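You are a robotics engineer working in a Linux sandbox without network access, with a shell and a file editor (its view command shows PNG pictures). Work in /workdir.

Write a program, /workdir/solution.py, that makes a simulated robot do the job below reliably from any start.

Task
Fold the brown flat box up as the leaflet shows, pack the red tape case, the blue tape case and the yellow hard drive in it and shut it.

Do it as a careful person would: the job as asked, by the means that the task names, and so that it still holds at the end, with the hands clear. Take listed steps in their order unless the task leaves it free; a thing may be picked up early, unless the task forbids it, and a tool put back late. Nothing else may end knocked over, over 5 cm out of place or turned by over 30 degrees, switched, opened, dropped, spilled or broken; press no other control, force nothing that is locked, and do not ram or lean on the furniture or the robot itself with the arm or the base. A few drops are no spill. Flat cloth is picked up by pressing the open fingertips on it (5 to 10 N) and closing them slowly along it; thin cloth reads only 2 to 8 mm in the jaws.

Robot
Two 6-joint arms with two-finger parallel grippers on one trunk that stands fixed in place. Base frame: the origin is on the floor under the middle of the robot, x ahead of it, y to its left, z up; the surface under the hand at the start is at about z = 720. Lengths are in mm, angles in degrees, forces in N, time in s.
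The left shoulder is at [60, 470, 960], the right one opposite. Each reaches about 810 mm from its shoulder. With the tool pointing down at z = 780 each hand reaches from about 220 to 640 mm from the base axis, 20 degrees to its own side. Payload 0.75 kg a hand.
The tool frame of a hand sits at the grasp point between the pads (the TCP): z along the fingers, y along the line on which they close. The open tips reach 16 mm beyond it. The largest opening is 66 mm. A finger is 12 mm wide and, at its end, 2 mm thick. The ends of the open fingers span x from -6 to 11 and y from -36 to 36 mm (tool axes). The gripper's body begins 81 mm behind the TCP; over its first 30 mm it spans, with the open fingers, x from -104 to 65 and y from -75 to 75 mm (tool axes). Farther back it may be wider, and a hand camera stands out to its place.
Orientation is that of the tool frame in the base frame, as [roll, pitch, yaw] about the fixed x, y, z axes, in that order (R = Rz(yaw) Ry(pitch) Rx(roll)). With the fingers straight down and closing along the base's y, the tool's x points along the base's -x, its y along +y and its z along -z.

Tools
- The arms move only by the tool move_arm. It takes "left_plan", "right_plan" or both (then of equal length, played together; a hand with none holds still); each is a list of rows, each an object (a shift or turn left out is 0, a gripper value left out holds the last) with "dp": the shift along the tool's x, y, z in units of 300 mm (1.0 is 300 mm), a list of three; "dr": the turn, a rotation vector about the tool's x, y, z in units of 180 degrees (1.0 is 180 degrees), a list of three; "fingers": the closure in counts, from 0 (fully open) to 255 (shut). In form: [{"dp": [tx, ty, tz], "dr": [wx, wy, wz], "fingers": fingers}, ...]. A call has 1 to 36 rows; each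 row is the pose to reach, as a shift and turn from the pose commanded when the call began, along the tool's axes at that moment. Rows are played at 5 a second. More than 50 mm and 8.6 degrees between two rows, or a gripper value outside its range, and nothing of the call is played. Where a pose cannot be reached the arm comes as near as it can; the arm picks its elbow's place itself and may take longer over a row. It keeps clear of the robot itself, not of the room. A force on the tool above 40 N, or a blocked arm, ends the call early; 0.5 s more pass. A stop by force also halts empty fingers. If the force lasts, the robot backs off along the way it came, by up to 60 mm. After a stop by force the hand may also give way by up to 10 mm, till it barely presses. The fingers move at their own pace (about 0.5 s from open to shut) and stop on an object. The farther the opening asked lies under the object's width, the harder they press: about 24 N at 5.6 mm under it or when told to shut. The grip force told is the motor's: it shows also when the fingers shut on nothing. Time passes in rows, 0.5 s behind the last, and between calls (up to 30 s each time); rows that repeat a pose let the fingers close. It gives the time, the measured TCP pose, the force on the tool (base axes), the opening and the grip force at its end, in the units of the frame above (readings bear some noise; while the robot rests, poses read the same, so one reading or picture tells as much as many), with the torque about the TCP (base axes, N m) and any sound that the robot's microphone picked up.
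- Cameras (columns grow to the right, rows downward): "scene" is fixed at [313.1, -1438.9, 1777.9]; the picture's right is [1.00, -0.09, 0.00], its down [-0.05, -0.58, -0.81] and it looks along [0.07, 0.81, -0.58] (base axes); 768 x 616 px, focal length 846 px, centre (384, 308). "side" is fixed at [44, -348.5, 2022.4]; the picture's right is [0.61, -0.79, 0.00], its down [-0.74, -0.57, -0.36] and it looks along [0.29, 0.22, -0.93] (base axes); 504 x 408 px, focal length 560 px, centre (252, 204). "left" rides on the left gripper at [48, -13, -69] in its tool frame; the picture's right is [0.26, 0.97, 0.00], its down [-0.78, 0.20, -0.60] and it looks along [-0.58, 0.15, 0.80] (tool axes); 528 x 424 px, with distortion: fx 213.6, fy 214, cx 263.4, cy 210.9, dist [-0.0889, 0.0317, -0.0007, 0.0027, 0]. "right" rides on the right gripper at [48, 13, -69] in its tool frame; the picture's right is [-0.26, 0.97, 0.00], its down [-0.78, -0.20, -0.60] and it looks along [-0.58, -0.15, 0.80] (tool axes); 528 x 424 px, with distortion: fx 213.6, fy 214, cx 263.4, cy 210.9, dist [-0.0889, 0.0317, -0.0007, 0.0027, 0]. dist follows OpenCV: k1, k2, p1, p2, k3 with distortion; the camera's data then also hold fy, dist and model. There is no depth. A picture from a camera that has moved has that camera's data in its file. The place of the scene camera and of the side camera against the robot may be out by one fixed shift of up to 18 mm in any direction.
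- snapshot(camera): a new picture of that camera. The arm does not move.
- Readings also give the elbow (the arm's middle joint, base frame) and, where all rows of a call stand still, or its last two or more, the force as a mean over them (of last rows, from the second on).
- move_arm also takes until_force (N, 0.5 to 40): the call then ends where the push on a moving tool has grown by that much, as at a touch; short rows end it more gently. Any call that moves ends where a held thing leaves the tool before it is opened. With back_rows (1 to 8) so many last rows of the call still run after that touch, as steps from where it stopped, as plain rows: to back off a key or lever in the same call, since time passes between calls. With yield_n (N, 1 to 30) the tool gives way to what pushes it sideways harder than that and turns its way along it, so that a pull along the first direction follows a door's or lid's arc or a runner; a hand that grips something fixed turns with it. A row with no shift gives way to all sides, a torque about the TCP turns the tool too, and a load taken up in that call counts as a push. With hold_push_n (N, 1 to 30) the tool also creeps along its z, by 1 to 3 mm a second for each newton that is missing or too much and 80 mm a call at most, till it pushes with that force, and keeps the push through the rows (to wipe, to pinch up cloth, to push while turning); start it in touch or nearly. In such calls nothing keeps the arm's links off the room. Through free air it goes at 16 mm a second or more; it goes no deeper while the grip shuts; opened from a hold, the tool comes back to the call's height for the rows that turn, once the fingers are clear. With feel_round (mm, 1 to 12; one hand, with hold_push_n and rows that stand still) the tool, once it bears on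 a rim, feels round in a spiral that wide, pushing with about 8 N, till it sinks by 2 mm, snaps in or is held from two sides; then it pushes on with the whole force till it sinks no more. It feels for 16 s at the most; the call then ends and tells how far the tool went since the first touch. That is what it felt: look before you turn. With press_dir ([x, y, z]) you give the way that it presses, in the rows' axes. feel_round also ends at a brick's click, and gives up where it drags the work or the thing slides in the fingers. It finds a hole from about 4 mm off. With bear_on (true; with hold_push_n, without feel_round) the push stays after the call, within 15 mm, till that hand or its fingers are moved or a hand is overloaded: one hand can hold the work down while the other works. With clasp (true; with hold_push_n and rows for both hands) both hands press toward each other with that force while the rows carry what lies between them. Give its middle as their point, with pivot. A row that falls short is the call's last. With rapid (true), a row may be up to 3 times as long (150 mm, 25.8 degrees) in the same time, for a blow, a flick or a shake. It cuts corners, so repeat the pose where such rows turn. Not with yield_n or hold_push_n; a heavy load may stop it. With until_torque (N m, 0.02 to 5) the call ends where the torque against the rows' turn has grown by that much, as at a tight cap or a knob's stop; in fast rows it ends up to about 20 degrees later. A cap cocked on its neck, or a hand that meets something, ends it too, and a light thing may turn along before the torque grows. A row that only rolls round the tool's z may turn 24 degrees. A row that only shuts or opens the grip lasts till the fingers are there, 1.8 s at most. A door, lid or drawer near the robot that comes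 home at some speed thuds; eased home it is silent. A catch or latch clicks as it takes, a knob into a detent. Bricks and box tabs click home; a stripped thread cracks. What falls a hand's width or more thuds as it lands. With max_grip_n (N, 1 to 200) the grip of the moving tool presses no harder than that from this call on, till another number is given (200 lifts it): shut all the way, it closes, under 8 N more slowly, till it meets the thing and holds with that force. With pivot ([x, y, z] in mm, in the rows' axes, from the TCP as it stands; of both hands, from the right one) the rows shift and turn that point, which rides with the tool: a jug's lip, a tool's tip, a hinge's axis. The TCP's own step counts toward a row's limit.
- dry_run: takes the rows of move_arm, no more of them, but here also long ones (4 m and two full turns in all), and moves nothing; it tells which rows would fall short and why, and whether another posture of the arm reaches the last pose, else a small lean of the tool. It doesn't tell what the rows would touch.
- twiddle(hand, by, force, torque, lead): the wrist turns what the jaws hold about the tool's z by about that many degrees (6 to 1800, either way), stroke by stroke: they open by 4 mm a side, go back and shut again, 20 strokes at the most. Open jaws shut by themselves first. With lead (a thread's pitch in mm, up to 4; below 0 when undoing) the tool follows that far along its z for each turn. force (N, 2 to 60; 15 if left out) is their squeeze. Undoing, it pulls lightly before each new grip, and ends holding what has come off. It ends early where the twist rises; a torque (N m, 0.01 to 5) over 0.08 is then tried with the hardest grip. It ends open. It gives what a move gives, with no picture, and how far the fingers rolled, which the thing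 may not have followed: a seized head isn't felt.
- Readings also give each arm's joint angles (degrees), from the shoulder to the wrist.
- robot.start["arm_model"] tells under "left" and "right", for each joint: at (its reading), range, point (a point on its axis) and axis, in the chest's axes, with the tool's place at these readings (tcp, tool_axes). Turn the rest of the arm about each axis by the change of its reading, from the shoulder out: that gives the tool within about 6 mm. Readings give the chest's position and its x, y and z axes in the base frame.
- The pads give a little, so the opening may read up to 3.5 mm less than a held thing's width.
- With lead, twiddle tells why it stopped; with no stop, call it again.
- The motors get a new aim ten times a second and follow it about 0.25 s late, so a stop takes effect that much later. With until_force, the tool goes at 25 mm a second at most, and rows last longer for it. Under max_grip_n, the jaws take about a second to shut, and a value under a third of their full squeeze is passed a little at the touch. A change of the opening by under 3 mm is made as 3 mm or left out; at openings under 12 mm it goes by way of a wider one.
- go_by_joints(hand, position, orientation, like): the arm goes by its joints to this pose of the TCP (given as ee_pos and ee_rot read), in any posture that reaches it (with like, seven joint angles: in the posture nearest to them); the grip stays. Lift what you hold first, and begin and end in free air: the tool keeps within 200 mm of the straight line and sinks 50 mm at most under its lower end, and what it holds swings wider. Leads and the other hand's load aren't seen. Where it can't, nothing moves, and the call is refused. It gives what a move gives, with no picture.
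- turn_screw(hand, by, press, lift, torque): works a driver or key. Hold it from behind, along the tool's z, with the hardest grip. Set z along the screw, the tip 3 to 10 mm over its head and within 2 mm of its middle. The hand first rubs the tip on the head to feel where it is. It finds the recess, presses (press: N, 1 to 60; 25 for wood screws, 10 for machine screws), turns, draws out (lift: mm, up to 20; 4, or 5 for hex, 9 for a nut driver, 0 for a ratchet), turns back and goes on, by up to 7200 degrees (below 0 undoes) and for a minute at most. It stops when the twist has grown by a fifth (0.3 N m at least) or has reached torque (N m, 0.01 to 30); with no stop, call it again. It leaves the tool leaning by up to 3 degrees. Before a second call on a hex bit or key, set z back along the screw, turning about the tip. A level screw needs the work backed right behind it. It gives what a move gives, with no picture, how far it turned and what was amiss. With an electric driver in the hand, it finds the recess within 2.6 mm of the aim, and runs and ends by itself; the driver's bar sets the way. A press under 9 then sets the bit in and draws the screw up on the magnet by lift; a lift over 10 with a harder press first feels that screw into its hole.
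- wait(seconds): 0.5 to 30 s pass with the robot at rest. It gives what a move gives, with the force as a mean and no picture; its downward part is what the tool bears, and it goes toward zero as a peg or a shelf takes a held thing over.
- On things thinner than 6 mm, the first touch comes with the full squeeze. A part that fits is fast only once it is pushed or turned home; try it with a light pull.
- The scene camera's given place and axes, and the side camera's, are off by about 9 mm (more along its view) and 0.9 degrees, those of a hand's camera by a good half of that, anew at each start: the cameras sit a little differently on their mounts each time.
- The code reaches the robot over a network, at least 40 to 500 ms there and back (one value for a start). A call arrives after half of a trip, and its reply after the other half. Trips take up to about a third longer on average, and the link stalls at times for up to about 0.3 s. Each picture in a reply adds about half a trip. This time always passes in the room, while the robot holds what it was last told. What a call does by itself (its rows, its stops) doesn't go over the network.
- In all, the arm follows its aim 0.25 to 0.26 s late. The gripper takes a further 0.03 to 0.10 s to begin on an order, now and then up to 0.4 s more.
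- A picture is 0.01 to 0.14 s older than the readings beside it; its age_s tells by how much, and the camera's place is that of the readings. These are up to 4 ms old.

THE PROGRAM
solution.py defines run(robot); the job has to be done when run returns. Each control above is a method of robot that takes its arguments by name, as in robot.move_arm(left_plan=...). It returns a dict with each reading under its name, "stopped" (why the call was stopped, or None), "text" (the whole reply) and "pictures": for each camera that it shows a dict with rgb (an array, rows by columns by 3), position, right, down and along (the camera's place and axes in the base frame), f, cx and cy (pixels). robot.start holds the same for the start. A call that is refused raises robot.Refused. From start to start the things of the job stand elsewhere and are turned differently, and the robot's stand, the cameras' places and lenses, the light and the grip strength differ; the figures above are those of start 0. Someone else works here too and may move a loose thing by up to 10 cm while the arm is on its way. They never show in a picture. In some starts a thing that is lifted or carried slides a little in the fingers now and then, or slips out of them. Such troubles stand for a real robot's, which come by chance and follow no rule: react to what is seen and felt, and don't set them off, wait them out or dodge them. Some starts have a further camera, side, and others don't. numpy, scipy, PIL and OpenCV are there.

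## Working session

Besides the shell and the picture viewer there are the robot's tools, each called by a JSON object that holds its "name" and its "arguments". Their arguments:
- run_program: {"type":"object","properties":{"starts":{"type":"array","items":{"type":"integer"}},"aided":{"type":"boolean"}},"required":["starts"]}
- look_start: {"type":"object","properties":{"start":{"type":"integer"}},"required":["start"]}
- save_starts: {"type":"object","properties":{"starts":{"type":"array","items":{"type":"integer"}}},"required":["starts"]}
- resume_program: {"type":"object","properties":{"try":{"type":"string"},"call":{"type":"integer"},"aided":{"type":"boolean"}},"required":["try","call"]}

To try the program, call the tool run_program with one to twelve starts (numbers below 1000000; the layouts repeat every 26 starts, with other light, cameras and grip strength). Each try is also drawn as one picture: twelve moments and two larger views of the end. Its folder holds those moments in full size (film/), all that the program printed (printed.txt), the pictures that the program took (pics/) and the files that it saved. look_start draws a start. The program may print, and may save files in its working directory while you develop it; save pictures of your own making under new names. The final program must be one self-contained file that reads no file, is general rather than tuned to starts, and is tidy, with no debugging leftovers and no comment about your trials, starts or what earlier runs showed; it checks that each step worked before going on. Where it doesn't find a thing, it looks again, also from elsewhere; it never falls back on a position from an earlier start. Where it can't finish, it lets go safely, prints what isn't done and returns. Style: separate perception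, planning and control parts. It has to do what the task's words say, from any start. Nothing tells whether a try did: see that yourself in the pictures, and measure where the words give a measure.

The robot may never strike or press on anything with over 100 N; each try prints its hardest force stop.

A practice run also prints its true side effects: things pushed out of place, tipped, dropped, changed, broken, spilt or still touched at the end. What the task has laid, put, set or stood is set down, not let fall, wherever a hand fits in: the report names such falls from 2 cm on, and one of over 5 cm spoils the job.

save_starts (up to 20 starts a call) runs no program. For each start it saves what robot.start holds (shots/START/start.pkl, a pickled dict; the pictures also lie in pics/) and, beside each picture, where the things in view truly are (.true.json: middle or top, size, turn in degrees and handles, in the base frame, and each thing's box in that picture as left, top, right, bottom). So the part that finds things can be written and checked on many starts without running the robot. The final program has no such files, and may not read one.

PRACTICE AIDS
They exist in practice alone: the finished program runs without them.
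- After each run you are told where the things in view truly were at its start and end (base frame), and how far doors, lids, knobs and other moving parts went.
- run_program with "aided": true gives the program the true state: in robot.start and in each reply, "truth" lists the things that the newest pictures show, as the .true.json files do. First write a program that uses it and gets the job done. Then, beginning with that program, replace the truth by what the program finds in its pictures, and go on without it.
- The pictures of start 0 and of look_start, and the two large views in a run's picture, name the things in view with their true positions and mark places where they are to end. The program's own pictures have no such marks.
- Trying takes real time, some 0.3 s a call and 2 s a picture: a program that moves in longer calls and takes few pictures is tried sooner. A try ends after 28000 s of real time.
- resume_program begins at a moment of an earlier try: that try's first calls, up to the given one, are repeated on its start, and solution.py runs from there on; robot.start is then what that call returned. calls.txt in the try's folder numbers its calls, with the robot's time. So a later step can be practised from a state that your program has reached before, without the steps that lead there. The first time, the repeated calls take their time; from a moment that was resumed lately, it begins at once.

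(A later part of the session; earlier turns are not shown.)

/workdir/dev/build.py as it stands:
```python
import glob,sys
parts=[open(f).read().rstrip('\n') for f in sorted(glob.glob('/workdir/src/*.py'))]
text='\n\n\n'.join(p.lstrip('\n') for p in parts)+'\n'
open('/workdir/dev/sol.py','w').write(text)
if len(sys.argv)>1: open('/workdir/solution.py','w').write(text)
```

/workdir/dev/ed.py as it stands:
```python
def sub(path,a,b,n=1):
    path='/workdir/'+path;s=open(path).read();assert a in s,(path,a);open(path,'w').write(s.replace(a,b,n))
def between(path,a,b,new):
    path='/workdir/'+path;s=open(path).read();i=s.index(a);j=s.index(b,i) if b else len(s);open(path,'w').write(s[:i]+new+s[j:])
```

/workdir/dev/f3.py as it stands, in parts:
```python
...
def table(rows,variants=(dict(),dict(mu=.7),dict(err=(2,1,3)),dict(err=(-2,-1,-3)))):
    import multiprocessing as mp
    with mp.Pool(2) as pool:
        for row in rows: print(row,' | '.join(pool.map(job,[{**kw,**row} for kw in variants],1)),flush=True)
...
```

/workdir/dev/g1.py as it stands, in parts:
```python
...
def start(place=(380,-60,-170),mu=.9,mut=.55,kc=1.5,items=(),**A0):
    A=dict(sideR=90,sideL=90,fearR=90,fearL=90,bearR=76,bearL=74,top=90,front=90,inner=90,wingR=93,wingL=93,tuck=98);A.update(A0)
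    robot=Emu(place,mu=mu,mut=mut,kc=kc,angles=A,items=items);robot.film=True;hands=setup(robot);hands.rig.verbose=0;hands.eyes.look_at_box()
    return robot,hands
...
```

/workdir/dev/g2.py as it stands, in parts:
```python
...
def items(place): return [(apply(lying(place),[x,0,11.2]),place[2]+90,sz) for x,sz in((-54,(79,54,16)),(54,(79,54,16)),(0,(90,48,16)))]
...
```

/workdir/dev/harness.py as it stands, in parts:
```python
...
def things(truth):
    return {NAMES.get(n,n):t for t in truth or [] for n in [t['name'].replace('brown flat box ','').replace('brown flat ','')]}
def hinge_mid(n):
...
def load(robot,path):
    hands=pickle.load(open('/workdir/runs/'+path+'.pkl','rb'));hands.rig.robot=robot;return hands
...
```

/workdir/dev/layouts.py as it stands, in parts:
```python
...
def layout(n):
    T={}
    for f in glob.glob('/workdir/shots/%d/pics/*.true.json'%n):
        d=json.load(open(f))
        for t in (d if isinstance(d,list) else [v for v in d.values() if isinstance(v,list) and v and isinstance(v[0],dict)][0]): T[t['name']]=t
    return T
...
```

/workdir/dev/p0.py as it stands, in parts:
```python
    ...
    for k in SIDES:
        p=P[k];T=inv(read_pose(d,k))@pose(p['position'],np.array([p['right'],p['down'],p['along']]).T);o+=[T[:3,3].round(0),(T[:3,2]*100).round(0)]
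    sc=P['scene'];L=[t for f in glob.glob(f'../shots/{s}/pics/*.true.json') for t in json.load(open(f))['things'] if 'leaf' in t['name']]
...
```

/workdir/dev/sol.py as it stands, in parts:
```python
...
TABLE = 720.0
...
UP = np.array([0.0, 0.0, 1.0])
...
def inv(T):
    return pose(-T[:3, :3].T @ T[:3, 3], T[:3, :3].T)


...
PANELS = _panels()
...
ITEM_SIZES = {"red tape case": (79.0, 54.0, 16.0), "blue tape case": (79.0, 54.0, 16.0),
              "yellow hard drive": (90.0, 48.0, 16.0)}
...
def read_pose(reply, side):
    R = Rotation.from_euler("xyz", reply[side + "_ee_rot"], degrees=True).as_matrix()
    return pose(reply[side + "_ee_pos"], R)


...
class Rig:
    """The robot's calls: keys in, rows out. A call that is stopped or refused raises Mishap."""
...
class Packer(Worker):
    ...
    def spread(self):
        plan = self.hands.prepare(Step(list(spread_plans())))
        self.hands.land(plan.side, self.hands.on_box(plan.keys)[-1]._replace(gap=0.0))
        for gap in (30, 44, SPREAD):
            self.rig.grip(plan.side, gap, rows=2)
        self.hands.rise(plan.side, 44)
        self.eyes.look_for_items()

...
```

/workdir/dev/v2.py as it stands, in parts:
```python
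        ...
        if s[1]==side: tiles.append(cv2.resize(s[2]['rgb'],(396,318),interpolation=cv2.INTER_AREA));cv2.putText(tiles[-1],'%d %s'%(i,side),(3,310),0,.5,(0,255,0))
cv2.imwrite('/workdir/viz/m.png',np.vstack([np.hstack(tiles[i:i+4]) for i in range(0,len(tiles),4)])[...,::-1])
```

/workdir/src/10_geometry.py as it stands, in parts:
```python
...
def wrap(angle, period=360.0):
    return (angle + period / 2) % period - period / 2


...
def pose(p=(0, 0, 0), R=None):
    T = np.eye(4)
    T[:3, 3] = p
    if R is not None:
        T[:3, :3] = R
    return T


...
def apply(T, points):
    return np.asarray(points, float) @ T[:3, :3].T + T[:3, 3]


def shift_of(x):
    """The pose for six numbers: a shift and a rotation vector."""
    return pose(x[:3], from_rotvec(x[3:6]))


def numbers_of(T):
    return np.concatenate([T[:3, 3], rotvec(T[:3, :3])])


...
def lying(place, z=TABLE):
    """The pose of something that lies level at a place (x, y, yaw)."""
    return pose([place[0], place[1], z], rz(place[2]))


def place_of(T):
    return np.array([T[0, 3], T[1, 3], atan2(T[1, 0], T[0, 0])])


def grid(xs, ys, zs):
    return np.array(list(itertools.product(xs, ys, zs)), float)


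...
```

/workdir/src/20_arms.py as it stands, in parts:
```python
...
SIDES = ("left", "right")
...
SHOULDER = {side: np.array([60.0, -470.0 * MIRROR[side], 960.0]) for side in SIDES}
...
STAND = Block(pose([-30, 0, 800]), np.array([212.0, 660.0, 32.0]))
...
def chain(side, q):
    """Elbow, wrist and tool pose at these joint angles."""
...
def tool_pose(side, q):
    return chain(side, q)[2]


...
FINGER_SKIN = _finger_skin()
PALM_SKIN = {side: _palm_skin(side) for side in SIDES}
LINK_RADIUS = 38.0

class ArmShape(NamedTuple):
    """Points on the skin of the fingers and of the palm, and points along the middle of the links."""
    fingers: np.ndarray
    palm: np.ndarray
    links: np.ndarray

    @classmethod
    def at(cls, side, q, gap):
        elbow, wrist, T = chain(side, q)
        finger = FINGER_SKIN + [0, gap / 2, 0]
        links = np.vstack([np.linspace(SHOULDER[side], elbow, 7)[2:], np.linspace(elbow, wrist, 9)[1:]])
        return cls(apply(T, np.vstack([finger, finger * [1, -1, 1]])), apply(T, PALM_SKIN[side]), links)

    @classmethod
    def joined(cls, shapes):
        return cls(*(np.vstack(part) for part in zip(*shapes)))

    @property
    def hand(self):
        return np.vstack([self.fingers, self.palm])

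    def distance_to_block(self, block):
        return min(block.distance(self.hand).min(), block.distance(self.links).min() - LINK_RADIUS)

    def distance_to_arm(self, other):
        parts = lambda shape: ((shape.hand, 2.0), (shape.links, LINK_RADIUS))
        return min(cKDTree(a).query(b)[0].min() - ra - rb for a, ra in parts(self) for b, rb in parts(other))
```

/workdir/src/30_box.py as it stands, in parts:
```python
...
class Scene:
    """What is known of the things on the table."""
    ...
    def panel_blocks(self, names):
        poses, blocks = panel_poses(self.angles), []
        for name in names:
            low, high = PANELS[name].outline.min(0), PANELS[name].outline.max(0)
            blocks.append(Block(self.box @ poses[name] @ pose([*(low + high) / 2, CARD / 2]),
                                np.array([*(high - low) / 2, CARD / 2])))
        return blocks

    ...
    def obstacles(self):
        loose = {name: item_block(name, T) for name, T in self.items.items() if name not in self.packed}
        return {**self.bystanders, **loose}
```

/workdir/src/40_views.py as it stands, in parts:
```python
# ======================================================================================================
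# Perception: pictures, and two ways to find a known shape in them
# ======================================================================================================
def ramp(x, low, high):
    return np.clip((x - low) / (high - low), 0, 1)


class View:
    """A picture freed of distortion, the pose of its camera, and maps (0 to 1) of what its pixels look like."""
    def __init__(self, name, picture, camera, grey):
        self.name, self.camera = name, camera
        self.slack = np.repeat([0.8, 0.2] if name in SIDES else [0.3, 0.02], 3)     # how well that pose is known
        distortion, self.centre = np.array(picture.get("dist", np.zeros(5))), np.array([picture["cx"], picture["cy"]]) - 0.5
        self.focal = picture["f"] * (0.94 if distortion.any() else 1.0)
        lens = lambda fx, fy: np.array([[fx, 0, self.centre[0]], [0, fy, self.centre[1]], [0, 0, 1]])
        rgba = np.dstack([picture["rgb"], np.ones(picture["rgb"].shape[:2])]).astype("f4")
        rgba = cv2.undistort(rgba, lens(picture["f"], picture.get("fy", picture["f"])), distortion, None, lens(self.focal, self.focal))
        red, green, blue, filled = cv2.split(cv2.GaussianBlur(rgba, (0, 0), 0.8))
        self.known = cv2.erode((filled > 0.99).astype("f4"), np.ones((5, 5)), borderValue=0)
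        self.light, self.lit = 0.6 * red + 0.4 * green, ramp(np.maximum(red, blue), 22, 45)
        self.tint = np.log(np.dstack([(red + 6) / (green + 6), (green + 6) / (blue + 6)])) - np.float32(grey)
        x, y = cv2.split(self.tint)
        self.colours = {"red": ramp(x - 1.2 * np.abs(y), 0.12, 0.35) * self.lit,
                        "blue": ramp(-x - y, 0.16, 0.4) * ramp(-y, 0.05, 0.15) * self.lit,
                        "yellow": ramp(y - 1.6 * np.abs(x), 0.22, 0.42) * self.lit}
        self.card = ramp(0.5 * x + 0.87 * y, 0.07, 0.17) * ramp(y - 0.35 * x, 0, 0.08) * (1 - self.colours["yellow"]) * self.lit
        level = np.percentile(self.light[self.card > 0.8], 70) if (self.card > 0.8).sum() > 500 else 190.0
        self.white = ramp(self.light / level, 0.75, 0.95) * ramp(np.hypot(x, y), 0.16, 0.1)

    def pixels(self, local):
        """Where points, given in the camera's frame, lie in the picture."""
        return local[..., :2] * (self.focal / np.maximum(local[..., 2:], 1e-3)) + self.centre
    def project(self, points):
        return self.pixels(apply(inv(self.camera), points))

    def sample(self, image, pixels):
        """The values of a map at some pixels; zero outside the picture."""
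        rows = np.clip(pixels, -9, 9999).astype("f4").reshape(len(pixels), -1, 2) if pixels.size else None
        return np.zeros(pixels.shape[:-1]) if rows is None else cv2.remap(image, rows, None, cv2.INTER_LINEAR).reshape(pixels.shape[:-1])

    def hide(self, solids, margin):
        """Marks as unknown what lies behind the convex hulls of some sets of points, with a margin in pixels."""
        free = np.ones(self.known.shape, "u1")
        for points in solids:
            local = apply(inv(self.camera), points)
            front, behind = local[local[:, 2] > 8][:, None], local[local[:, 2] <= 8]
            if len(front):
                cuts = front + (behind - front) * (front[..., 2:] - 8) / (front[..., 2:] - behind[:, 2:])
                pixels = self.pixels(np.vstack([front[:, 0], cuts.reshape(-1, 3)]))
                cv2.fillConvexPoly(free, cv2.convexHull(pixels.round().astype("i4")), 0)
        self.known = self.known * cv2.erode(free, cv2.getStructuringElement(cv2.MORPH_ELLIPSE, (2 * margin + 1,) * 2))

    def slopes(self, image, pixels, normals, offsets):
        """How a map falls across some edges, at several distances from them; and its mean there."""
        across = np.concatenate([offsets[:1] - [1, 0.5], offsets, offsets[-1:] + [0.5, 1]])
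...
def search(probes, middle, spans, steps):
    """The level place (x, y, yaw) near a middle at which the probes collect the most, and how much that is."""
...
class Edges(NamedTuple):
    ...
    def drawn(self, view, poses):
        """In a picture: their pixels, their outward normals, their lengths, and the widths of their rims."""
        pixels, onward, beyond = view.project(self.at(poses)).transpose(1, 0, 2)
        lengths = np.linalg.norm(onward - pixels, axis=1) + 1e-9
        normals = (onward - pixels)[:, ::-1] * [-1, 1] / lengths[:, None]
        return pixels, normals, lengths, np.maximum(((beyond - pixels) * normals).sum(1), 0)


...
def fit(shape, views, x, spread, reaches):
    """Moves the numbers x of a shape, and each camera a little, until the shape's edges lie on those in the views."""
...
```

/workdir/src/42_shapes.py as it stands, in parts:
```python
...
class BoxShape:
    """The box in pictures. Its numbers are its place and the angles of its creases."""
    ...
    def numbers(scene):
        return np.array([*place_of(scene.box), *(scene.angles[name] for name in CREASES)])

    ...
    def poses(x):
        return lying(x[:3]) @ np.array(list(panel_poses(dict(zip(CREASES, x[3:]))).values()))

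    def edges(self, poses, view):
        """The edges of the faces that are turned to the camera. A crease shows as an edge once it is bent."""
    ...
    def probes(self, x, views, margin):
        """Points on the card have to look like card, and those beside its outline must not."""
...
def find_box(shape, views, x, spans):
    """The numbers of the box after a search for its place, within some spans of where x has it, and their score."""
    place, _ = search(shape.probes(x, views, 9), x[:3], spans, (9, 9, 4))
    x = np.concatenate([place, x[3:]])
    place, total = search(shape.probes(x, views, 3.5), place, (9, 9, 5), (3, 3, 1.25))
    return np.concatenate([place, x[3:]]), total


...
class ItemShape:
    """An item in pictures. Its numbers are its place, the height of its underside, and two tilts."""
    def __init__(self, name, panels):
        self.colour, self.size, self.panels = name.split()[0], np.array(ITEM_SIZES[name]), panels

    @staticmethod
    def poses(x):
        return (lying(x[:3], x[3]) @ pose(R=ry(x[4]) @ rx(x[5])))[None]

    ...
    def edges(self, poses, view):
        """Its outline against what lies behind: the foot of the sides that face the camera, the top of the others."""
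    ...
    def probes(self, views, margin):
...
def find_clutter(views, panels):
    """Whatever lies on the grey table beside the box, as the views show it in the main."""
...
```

```bash
cd /workdir; cat > src/45_eyes.py <<'E'
# ======================================================================================================
# Perception: calibration, and keeping the scene up to date
# ======================================================================================================

def camera_pose(picture):
    u, _, vt = np.linalg.svd(np.array([picture["right"], picture["down"], picture["along"]], float).T)
    return pose(picture["position"], u @ vt)


class Calibration:
    """The joints' offsets and the cameras' mounts, fitted to pictures of the flat blank together with its place."""

    def __init__(self, start):
        self.mounts = {name: (inv(read_pose(start, name)) if name in SIDES else np.eye(4)) @ camera_pose(picture)
                       for name, picture in start["pictures"].items()}
        self.rows = {key: row for row, key in enumerate([*self.mounts, *(side + " joints" for side in SIDES)])}
        self.spread = np.array([np.repeat([3.5, 0.35] if name in SIDES else [12, 0.7], 3) for name in self.mounts] + [[1.5] * 6] * 2)
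        self.errors, self.sightings = np.zeros(self.spread.shape), []

    def offset(self, side):
        return self.errors[self.rows[side + " joints"]]

    def camera(self, name, joints):
        mount = self.mounts[name] @ shift_of(self.errors[self.rows[name]])
        return tool_pose(name, joints[name] + self.offset(name)) @ mount if name in SIDES else mount

    def add(self, name, joints, seen, information):
        """Takes in a camera's pose in the blank's frame, as fitted to one picture."""
        covariance = np.linalg.inv(information + 1e-6 * np.eye(6)) + np.diag(np.repeat([0.5, 0.1] if name in SIDES else [0.3, 0.02], 3) ** 2)
        self.sightings.append((name, joints, seen, np.linalg.cholesky(np.linalg.inv(covariance)).T))

    def solve(self, box):
        """Gives the pose of the blank, from a guess."""
        def misfits(x):
            self.errors = x[3:].reshape(-1, 6)
            return np.concatenate([(self.errors / self.spread).ravel()] + [
                weight @ numbers_of(inv(lying(x[:3]) @ seen) @ self.camera(name, joints)) for name, joints, seen, weight in self.sightings])

        x = least_squares(misfits, np.concatenate([place_of(box), self.errors.ravel()]), loss="soft_l1", f_scale=2.0).x
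        self.errors = x[3:].reshape(-1, 6)
        return lying(x[:3])


class Shot(NamedTuple):
    """A picture, with the read joint angles and openings of both arms."""
    name: str
    picture: dict
    joints: dict
    gaps: dict


class Eyes:
    """Takes pictures and writes what they show into the scene."""

    def __init__(self, rig, scene, start):
        self.rig, self.scene, self.calibration = rig, scene, Calibration(start)
        self.survey = [self.shot(name, picture) for name, picture in start["pictures"].items()]
        self.fixed = [name for name in start["pictures"] if name not in SIDES]
        self.greys = {name: [] for name in start["pictures"]}
        for shot in self.survey:
            self.learn_grey(shot)

    def shot(self, name, picture=None):
        picture, arms = picture or self.rig.picture(name), self.rig.arms
        return Shot(name, picture, {side: arms[side].q for side in SIDES}, {side: arms[side].gap for side in SIDES})

    def view(self, shot):
        grey = np.median(self.greys[shot.name] or [np.zeros(2)], 0)
        view = View(shot.name, shot.picture, self.calibration.camera(shot.name, shot.joints), grey)
        solids = [block.corners for block in (STAND, self.scene.bystanders.get("leaflet", STAND))]
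        for side in SIDES:
            solids += arm_solids(side, shot.joints[side] + self.calibration.offset(side), shot.gaps[side])[:2 if side == shot.name else None]
        view.hide(solids, 9 if shot.name in SIDES else 4)
        return view

    def views_of(self, point):
        """New views from the fixed cameras, and from the hands' cameras that face a point."""
        joints = {side: arm.q for side, arm in self.rig.arms.items()}
        def faces(side):
            local = apply(inv(self.calibration.camera(side, joints)), point)
            return np.linalg.norm(local) < min(1.9 * local[2], 480) and local[1] < 0.5 * local[2]
        return [self.view(self.shot(name)) for name in [*filter(faces, SIDES), *self.fixed]]

    # ---- the first look round

    def learn_grey(self, shot):
        """Notes the tint that a camera gives the table, which is the least warm of the large things on it."""
        view = self.view(shot)
        pixels = view.project(grid(range(230, 700, 10), range(-500, 350, 10), [TABLE]))
        pixels = pixels[view.sample(view.known * view.lit, pixels) > 0.95].astype(int)
        if len(pixels) > 200:
            tints = view.tint[pixels[:, 1], pixels[:, 0]] + np.median(self.greys[shot.name] or [np.zeros(2)], 0)
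            self.greys[shot.name].append(np.median(tints[np.argsort(tints.sum(1))][len(tints) // 20:len(tints) * 2 // 5], 0))

    def find_blank(self):
        """Searches the whole table for the flat blank, and then for the leaflet. Tells whether the blank is there."""
        views, shape, x = [self.view(shot) for shot in self.survey], BoxShape(), BoxShape.numbers(Scene())
        x[:3] = 450, -100, 180
        x[:3], total = search(shape.probes(x, views, 16), x[:3], (220, 400, 180), (20, 20, 9))
        self.scene.box = lying(search(shape.probes(x, views, 10), x[:3], (20, 20, 9), (5, 5, 1.5))[0])
        self.find_leaflet()
        return total > 40

    def find_leaflet(self):
        self.scene.bystanders.pop("leaflet", None)
        if leaflet := find_leaflet([self.view(shot) for shot in self.survey], place_of(self.scene.box)):
            self.scene.bystanders["leaflet"] = leaflet

    def sight_blank(self, shot):
        """The pose of a picture's camera in the blank's frame, and the fit that gave it."""
        view, shape = self.view(shot), BoxShape()
        x, _ = find_box(shape, [view], BoxShape.numbers(self.scene), (54, 54, 8))
        view.slack = np.repeat([30, 5] if shot.name in SIDES else [20, 1], 3)
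        found = fit(shape, [view], x, np.full(len(x), 1e-3), (16, 10, 6, 3, 2))
        return inv(lying(x[:3])) @ found.cameras[0], found

    def calibrate(self, shot):
        """Improves the calibration by a picture of the flat blank. Tells whether the picture showed it."""
        seen, found = self.sight_blank(shot)
        if found.found < max(50, 0.55 * found.sought):
            return False
        self.calibration.add(shot.name, shot.joints, seen, found.information[-6:, -6:])
        self.scene.box = self.calibration.solve(self.scene.box)
        for side, arm in self.rig.arms.items():
            arm.offset = self.calibration.offset(side)
        self.learn_grey(shot)
        return True

    def map_table(self):
        """Places the leaflet, the items and the other things from all the pictures of the look round."""
        self.find_leaflet()
        views = [self.view(shot) for shot in self.survey]
        self.scene.bystanders["clutter"] = find_clutter(views, self.scene.panel_blocks(PANELS))
        for name in ITEM_SIZES:
            self.place_item(name, views)

    # ---- the items

    def place_item(self, name, views):
        """Finds an item near where it was, or else anywhere on the table. Tells whether the views show it."""
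        scene, shape = self.scene, ItemShape(name, BoxShape.poses(BoxShape.numbers(self.scene)))
        areas = [(place_of(scene.items[name])[:2], (40, 40))] if name in scene.items else []
        for middle, spans in areas + [((470, -40), (280, 500))]:
            place, _ = search(shape.probes(views, 7), [*middle, 0], (*spans, 75), (10, 10, 25))
            place, _ = search(shape.probes(views, 3), place, (12, 12, 20), (3, 3, 4))
            found = fit(shape, views, np.array([*place, TABLE + 7, 0, 0]), np.array([10, 10, 8, 8, 3, 3]), (9, 5, 3, 2))
            colour = max(view.sample(view.colours[shape.colour], view.project(apply(shape.poses(found.x)[0], shape.top))).mean() for view in views)
            if found.found > max(25, 0.55 * found.sought) and colour > 0.15:
                scene.items[name] = shape.poses(found.x)[0]
                within = (np.abs(apply(inv(scene.box), scene.items[name][:3, 3])[:2]) < [100, 75]).all()
                scene.packed[:] = [other for other in scene.packed if other != name] + [name] * bool(within)
                return True
        return False
E
cat > /tmp/e1.py <<'E'
from ed import *
sub('src/40_views.py','''ramp(np.hypot(x, y), 0.16, 0.1)
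''','''ramp(np.hypot(x, y), 0.16, 0.1)
        self.foreign = cv2.dilate(np.max([self.white, *self.colours.values()], 0), np.ones((3, 3)))
        self.hide([], 0)
''')
sub('src/40_views.py','''(2 * margin + 1,) * 2))
''','''(2 * margin + 1,) * 2))
        self.plain = self.known * ramp(self.foreign, 0.8, 0.5)      # either the box or what it stands on
        self.bare = self.plain * (self.lit - self.card)
''')
sub('src/42_shapes.py','''np.array(ITEM_SIZES[name]), panels
''','''np.array(ITEM_SIZES[name]), panels
        self.top = grid(np.linspace(-0.45, 0.45, 9), np.linspace(-0.45, 0.45, 7), [1]) * self.size
''')
sub('src/20_arms.py','''class ArmShape(NamedTuple):''','''def arm_solids(side, q, gap):
    """Sets of points whose hulls cover an arm in a picture: the two fingers first, then the palm and the links."""
    elbow, wrist, T = chain(side, q)
    finger = np.vstack([FINGER_SKIN, grid((-30, 30), (8, 50), (-52, -75))]) + [0, gap / 2, 0]
    joints, cube = [SHOULDER[side] - 130 * UP, SHOULDER[side], elbow, wrist], grid(*[(-LINK_RADIUS, LINK_RADIUS)] * 3)
    return [apply(T, part) for part in (finger, finger * [1, -1, 1], PALM_SKIN[side])] + [
        np.vstack([a + cube, b + cube]) for a, b in zip(joints, joints[1:])]


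class ArmShape(NamedTuple):''')
E
cd dev; PYTHONPATH=. python3 /tmp/e1.py; python3 build.py
cat > pv.py <<'E'
"""perception dev helpers"""
from harness import *
from layouts import layout
class FakeRobot:
    def __init__(s,start): s.start=start
def start_eyes(n):
    d=pickle.load(open(f'/workdir/shots/{n}/start.pkl','rb'));rig=Rig(FakeRobot(d));return Eyes(rig,Scene(),d)
def rgb_of(shot,view):
    p=shot.picture;lens=lambda fx,fy:np.array([[fx,0,view.centre[0]],[0,fy,view.centre[1]],[0,0,1]])
    im=cv2.undistort(p['rgb'],lens(p['f'],p.get('fy',p['f'])),np.array(p.get('dist',np.zeros(5))),None,lens(view.focal,view.focal)).astype('f4')
    im[...,1]+=35*(1-view.known);return np.clip(im,0,255).astype('u1')
def dots(im,uv,col,z=1,r=1):
    for u in uv:
        if abs(u).max()<5000: cv2.circle(im,tuple(int(v) for v in ((u+.5)*z-.5)*16),r*16,col,-1,cv2.LINE_AA,4)
def block(im,view,b,col,z=1):
    c=b.corners
    for i,j in itertools.combinations(range(8),2):
        if bin(i^j).count('1')==1:
            P=np.linspace(c[i],c[j],30);P=P[apply(inv(view.camera),P)[:,2]>10];dots(im,view.project(P),col,z)
def sheet(tiles,cols,size=None,path='/workdir/viz/m.png'):
    size=size or tiles[0].shape[1::-1];t=[cv2.resize(x,size,interpolation=cv2.INTER_AREA) for x in tiles];t+=[t[0]*0]*(-len(t)%cols)
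    cv2.imwrite(path,np.vstack([np.hstack(t[i:i+cols]) for i in range(0,len(t),cols)])[...,::-1])
def label(im,t): cv2.putText(im,str(t),(4,22),0,.7,(0,255,255),2);return im
E
cat > p1.py <<'E'
from pv import *
tiles=[]
for n in map(int,sys.argv[1:]):
    t=time.time();E=start_eyes(n);ok=E.find_blank();S=E.scene;T=layout(n);b=T['brown flat box'];t1=time.time()-t
    err=place_of(S.box)-[*b['centre'][:2],b['yaw']];err[2]=wrap(err[2]);res=[]
    for shot in E.survey:
        seen,f=E.sight_blank(shot);res.append('%s %d/%d %s'%(shot.name[:2],f.found,f.sought,int(E.calibrate(shot))))
    t2=time.time()-t;E.map_table()
    e2=place_of(S.box)-[*b['centre'][:2],b['yaw']];e2[2]=wrap(e2[2])
    it=[np.r_[S.items[k][:3,3]+[0,0,8]-T[k]['centre'],wrap(place_of(S.items[k])[2]-T[k]['yaw'],180)].round() if k in S.items and k in T else None for k in ITEM_SIZES]
    print(n,ok,err.round(),e2.round(),*res,*it,'%.0f %.0f %.0fs'%(t1,t2,time.time()-t),flush=True)
    for shot in E.survey:
        v=E.view(shot);im=rgb_of(shot,v);sh=BoxShape();P=sh.poses(sh.numbers(S));dots(im,sh.edges(P,v).drawn(v,P)[0],(255,0,255))
        for k,bl in S.obstacles().items():
            if k!='clutter': block(im,v,bl,(0,255,255))
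        C=S.bystanders['clutter'];ij=np.argwhere((C.room>0)&(C.room<3));dots(im,v.project(np.c_[C.corner+ij*C.PITCH,np.full(len(ij),726)]),(255,255,0),r=0)
        tiles.append(label(im,n))
sheet(tiles,4,(480,385))
E
python3 p1.py 0 3 9 22
```

```text
0 True [-11. -10.  -0.] [-4. -5.  1.] sc 296/308 1 ri 176/212 1 le 13/45 0 si 129/140 1 [-3. -3.  0. -0.] None [ 1. -1. -2. -0.] 2 3 5s
3 True [ -6. -14.   2.] [-4. -2.  0.] sc 242/251 1 ri 226/249 1 le 55/69 1 si 228/241 1 [-5. -2.  1.  0.] [-5. -3.  1.  1.] [-4. -2. -1.  0.] 2 4 5s
9 True [ 0. 12. -0.] [-8. 11. -0.] sc 297/307 1 ri 134/141 1 le 46/49 0 si 180/217 1 [-9. 10.  1.  0.] [ 0. -2. 11.  0.] None 2 3 5s
22 True [7. 8. 0.] [ 6. -6. -0.] sc 274/284 1 ri 160/187 1 le 69/73 1 si 221/256 1 None [ 9. -6.  1. -0.] [ 9. -5.  0. -1.] 2 4 5s
```

View /workdir/viz/m.png

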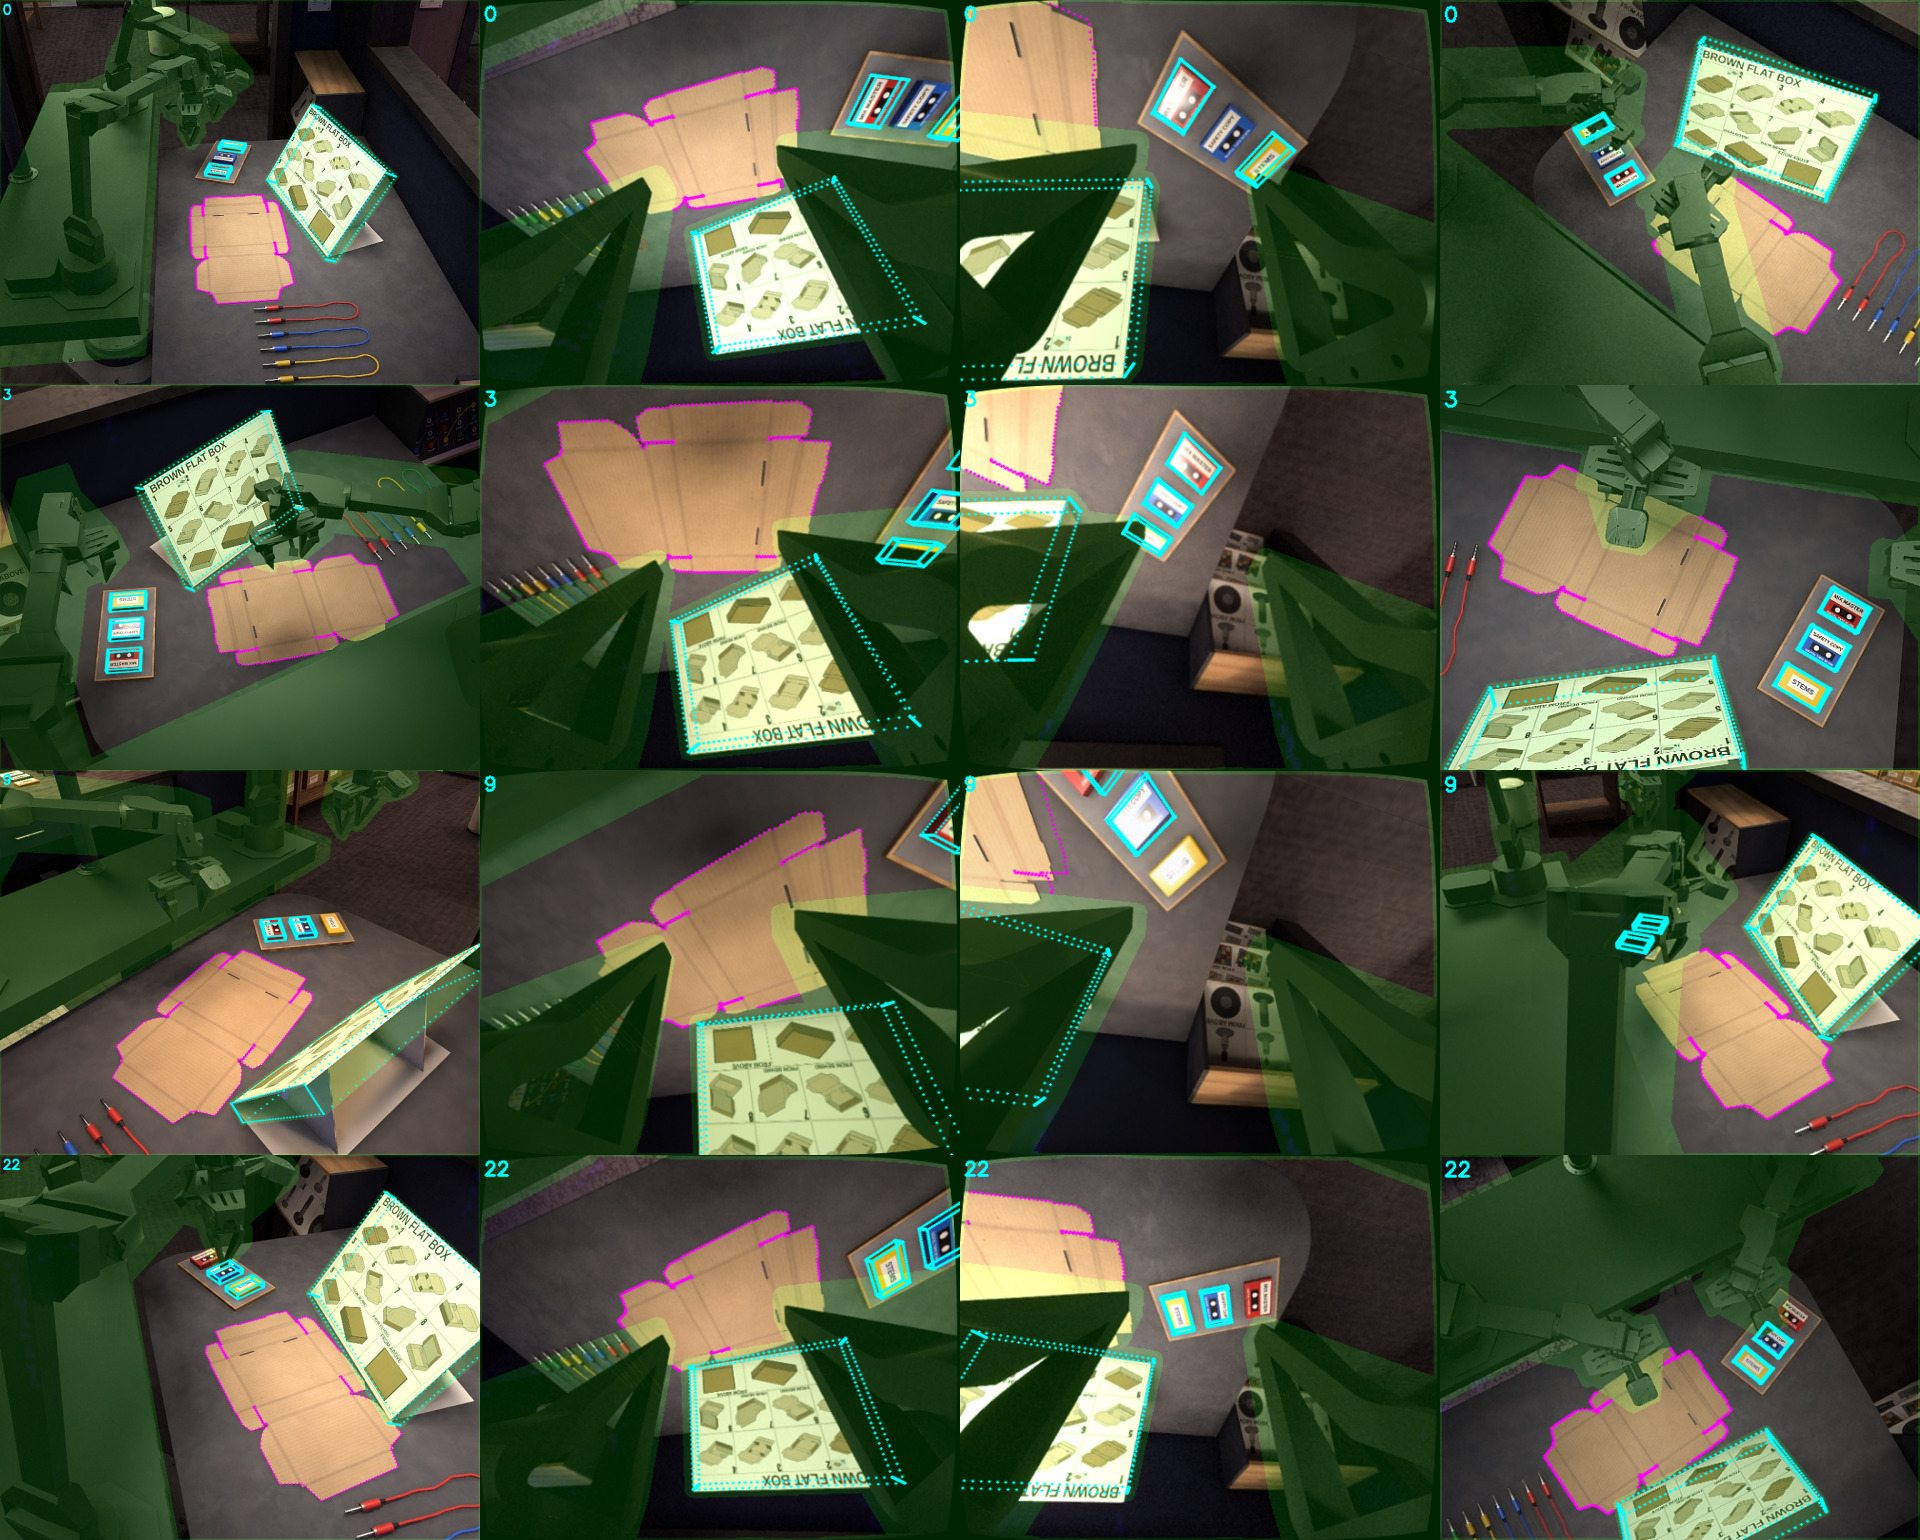

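```bash
cd /workdir/dev; sed -i 's/(255,255,0),r=0)/(255,255,0),r=1)/; s/^sheet(tiles,4,(480,385))/sheet(tiles[::4],6,(320,256))/' p1.py; python3 p1.py $(seq 0 25)
```

```text
0 True [-11. -10.  -0.] [-4. -5.  1.] sc 296/308 1 ri 176/212 1 le 13/45 0 si 129/140 1 [-3. -3.  0. -0.] None [ 1. -1. -2. -0.] 2 3 5s
1 True [-1. 11.  2.] [-3. -0. -0.] sc 205/218 1 ri 209/216 1 le 67/69 1 si 96/105 1 [-1. -1.  6. -1.] [-1.  0.  1. -1.] [-0. -0. -3. -1.] 2 4 5s
2 True [-9.  3. -4.] [-13.   3.   0.] sc 294/304 1 ri 178/226 1 le 62/74 1 si 187/224 1 [-20.  -1.   2.   1.] [-18.   3.  -0.   0.] [-15.   2.   1.   0.] 2 4 5s
3 True [ -6. -14.   2.] [-4. -2.  0.] sc 242/251 1 ri 226/249 1 le 55/69 1 si 228/241 1 [-5. -2.  1.  0.] [-5. -3.  1.  1.] [-4. -2. -1.  0.] 2 4 5s
4 True [5. 8. 1.] [ 7. -3.  0.] sc 123/129 1 ri 112/123 1 le 10/29 0 si 189/209 1 None None None 2 3 5s
5 True [  9. -10.   0.] [11. -4. -0.] sc 264/308 1 ri 222/236 1 le 33/37 0 si 184/202 1 None None None 2 3 5s
6 True [-9. -5.  0.] [ 9. -1. -0.] sc 270/278 1 ri 214/256 1 le 13/25 0 si 124/144 1 [ 9. -1.  2. -0.] [ 5. -5.  4. -0.] [ 9. -0.  1.  1.] 2 4 5s
7 True [-3.  4. -1.] [-5.  1.  1.] sc 304/308 1 ri 174/194 1 le 20/47 0 si 183/202 1 [-6.  1.  1.  1.] [-7. -0.  1.  1.] [-7.  0. -1.  1.] 2 3 5s
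8 True [-1. -6. -1.] [ -1. -12.  -1.] sc 68/120 1 ri 212/243 1 le 12/50 0 si 158/174 1 [  3. -11.  -3.  -1.] [  6. -10.  -5.  -1.] [  4. -11.  -1.  -0.] 2 3 5s
9 True [ 0. 12. -0.] [-8. 11. -0.] sc 297/307 1 ri 134/141 1 le 46/49 0 si 180/217 1 [-9. 10.  1.  0.] [ 0. -2. 11.  0.] None 2 3 5s
10 True [ 6. -3. -1.] [-1.  6. -0.] sc 223/237 1 ri 185/211 1 le 7/48 0 si 177/194 1 [ 3.  0.  3. -3.] [ 1.  4.  0. -1.] [ 6.  6. -7. -1.] 2 4 5s
11 True [-5. 11. -0.] [-1. -4.  0.] sc 293/293 1 ri 197/215 1 le 11/35 0 si 145/165 1 [-3. -4.  2. -2.] [-3. -5.  1. -0.] [-3. -4. -3.  0.] 2 4 5s
12 True [-5. -1. -0.] [-3.  6. -0.] sc 201/206 1 ri 151/198 1 le 11/50 0 si 232/260 1 [-2.  6. -0. -0.] [-3.  4.  1.  2.] [-4.  5. -1.  3.] 3 4 6s
13 True [ 6. 12. -1.] [6. 4. 1.] sc 282/295 1 ri 160/179 1 le 52/54 1 si 196/226 1 [4. 4. 1. 1.] [2. 5. 2. 0.] [2. 6. 3. 0.] 2 4 6s
14 True [ 0. -5.  0.] [-4.  0. -0.] sc 224/237 1 ri 136/148 1 le 14/37 0 si 122/137 1 [-6.  0.  1.  1.] [-4. -1.  0. -0.] [-5.  2. -1.  0.] 2 4 5s
15 True [ -7. -21.  -0.] [11. -6.  1.] sc 296/308 1 ri 171/183 1 le 16/27 0 si 206/220 1 [10. -8.  2. -0.] [10. -6.  1.  0.] [-10.  -3.  -1.   0.] 2 4 5s
16 True [-12.   1.   1.] [-6. -1. -0.] sc 301/308 1 ri 220/231 1 le 13/59 0 si 229/254 1 None None [-7. -3.  3.  0.] 2 4 5s
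17 True [ 10. -18.   1.] [ 8. -8. -0.] sc 125/132 1 ri 199/220 1 le 10/51 0 si 131/140 1 [ 8. -7.  2.  0.] [ 8. -7.  2. -0.] [ 8. -8.  0. -1.] 2 4 6s
18 True [ 4. 17. -0.] [ 5.  2. -0.] sc 298/308 1 ri 202/232 1 le 27/46 0 si 188/212 1 None None [7. 1. 1. 0.] 3 4 6s
19 True [-9.  7. -1.] [-3. -4. -0.] sc 157/159 1 ri 177/201 1 le 57/59 1 si 230/273 1 [ 0. -7. -3. -0.] [ 1. -6. -3.  0.] [-0. -5. -3. -0.] 2 4 6s
20 True [-4.  1. -1.] [-9. -0.  0.] sc 220/222 1 ri 164/179 1 le 17/44 0 si 174/182 1 [-9. -1.  0. -0.] [-10.  -0.   1.   0.] [-8.  0. -2.  1.] 2 4 6s
21 True [ 2. -5.  0.] [ 7. -8.  0.] sc 300/308 1 ri 211/231 1 le 64/67 1 si 245/272 1 [ 7. -9.  2.  0.] [ 8. -8.  1.  0.] [ 8. -8.  0.  0.] 3 4 6s
22 True [7. 8. 0.] [ 6. -6. -0.] sc 274/284 1 ri 160/187 1 le 69/73 1 si 221/256 1 None [ 9. -6.  1. -0.] [ 9. -5.  0. -1.] 3 4 6s
23 True [-8.  9.  1.] [-1.  1. -0.] sc 299/308 1 ri 230/254 1 le 81/90 1 si 95/100 1 [1. 0. 2. 0.] [ 1.  0.  2. -0.] [ 2.  2. -2. -0.] 3 4 6s
24 True [5. 2. 0.] [ 5. -4.  0.] sc 278/287 1 ri 155/166 1 le 47/48 0 si 180/216 1 [  1. -10.   5.  -0.] [ 1. -9.  5. -1.] [ 2. -5.  2. -0.] 3 4 6s
25 True [ 9. 13. -4.] [ 4. -2. -0.] sc 265/273 1 ri 195/206 1 le 32/57 0 si 200/233 1 [ 3. -3.  2. -0.] [ 3. -3.  2. -0.] None 3 4 6s
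```

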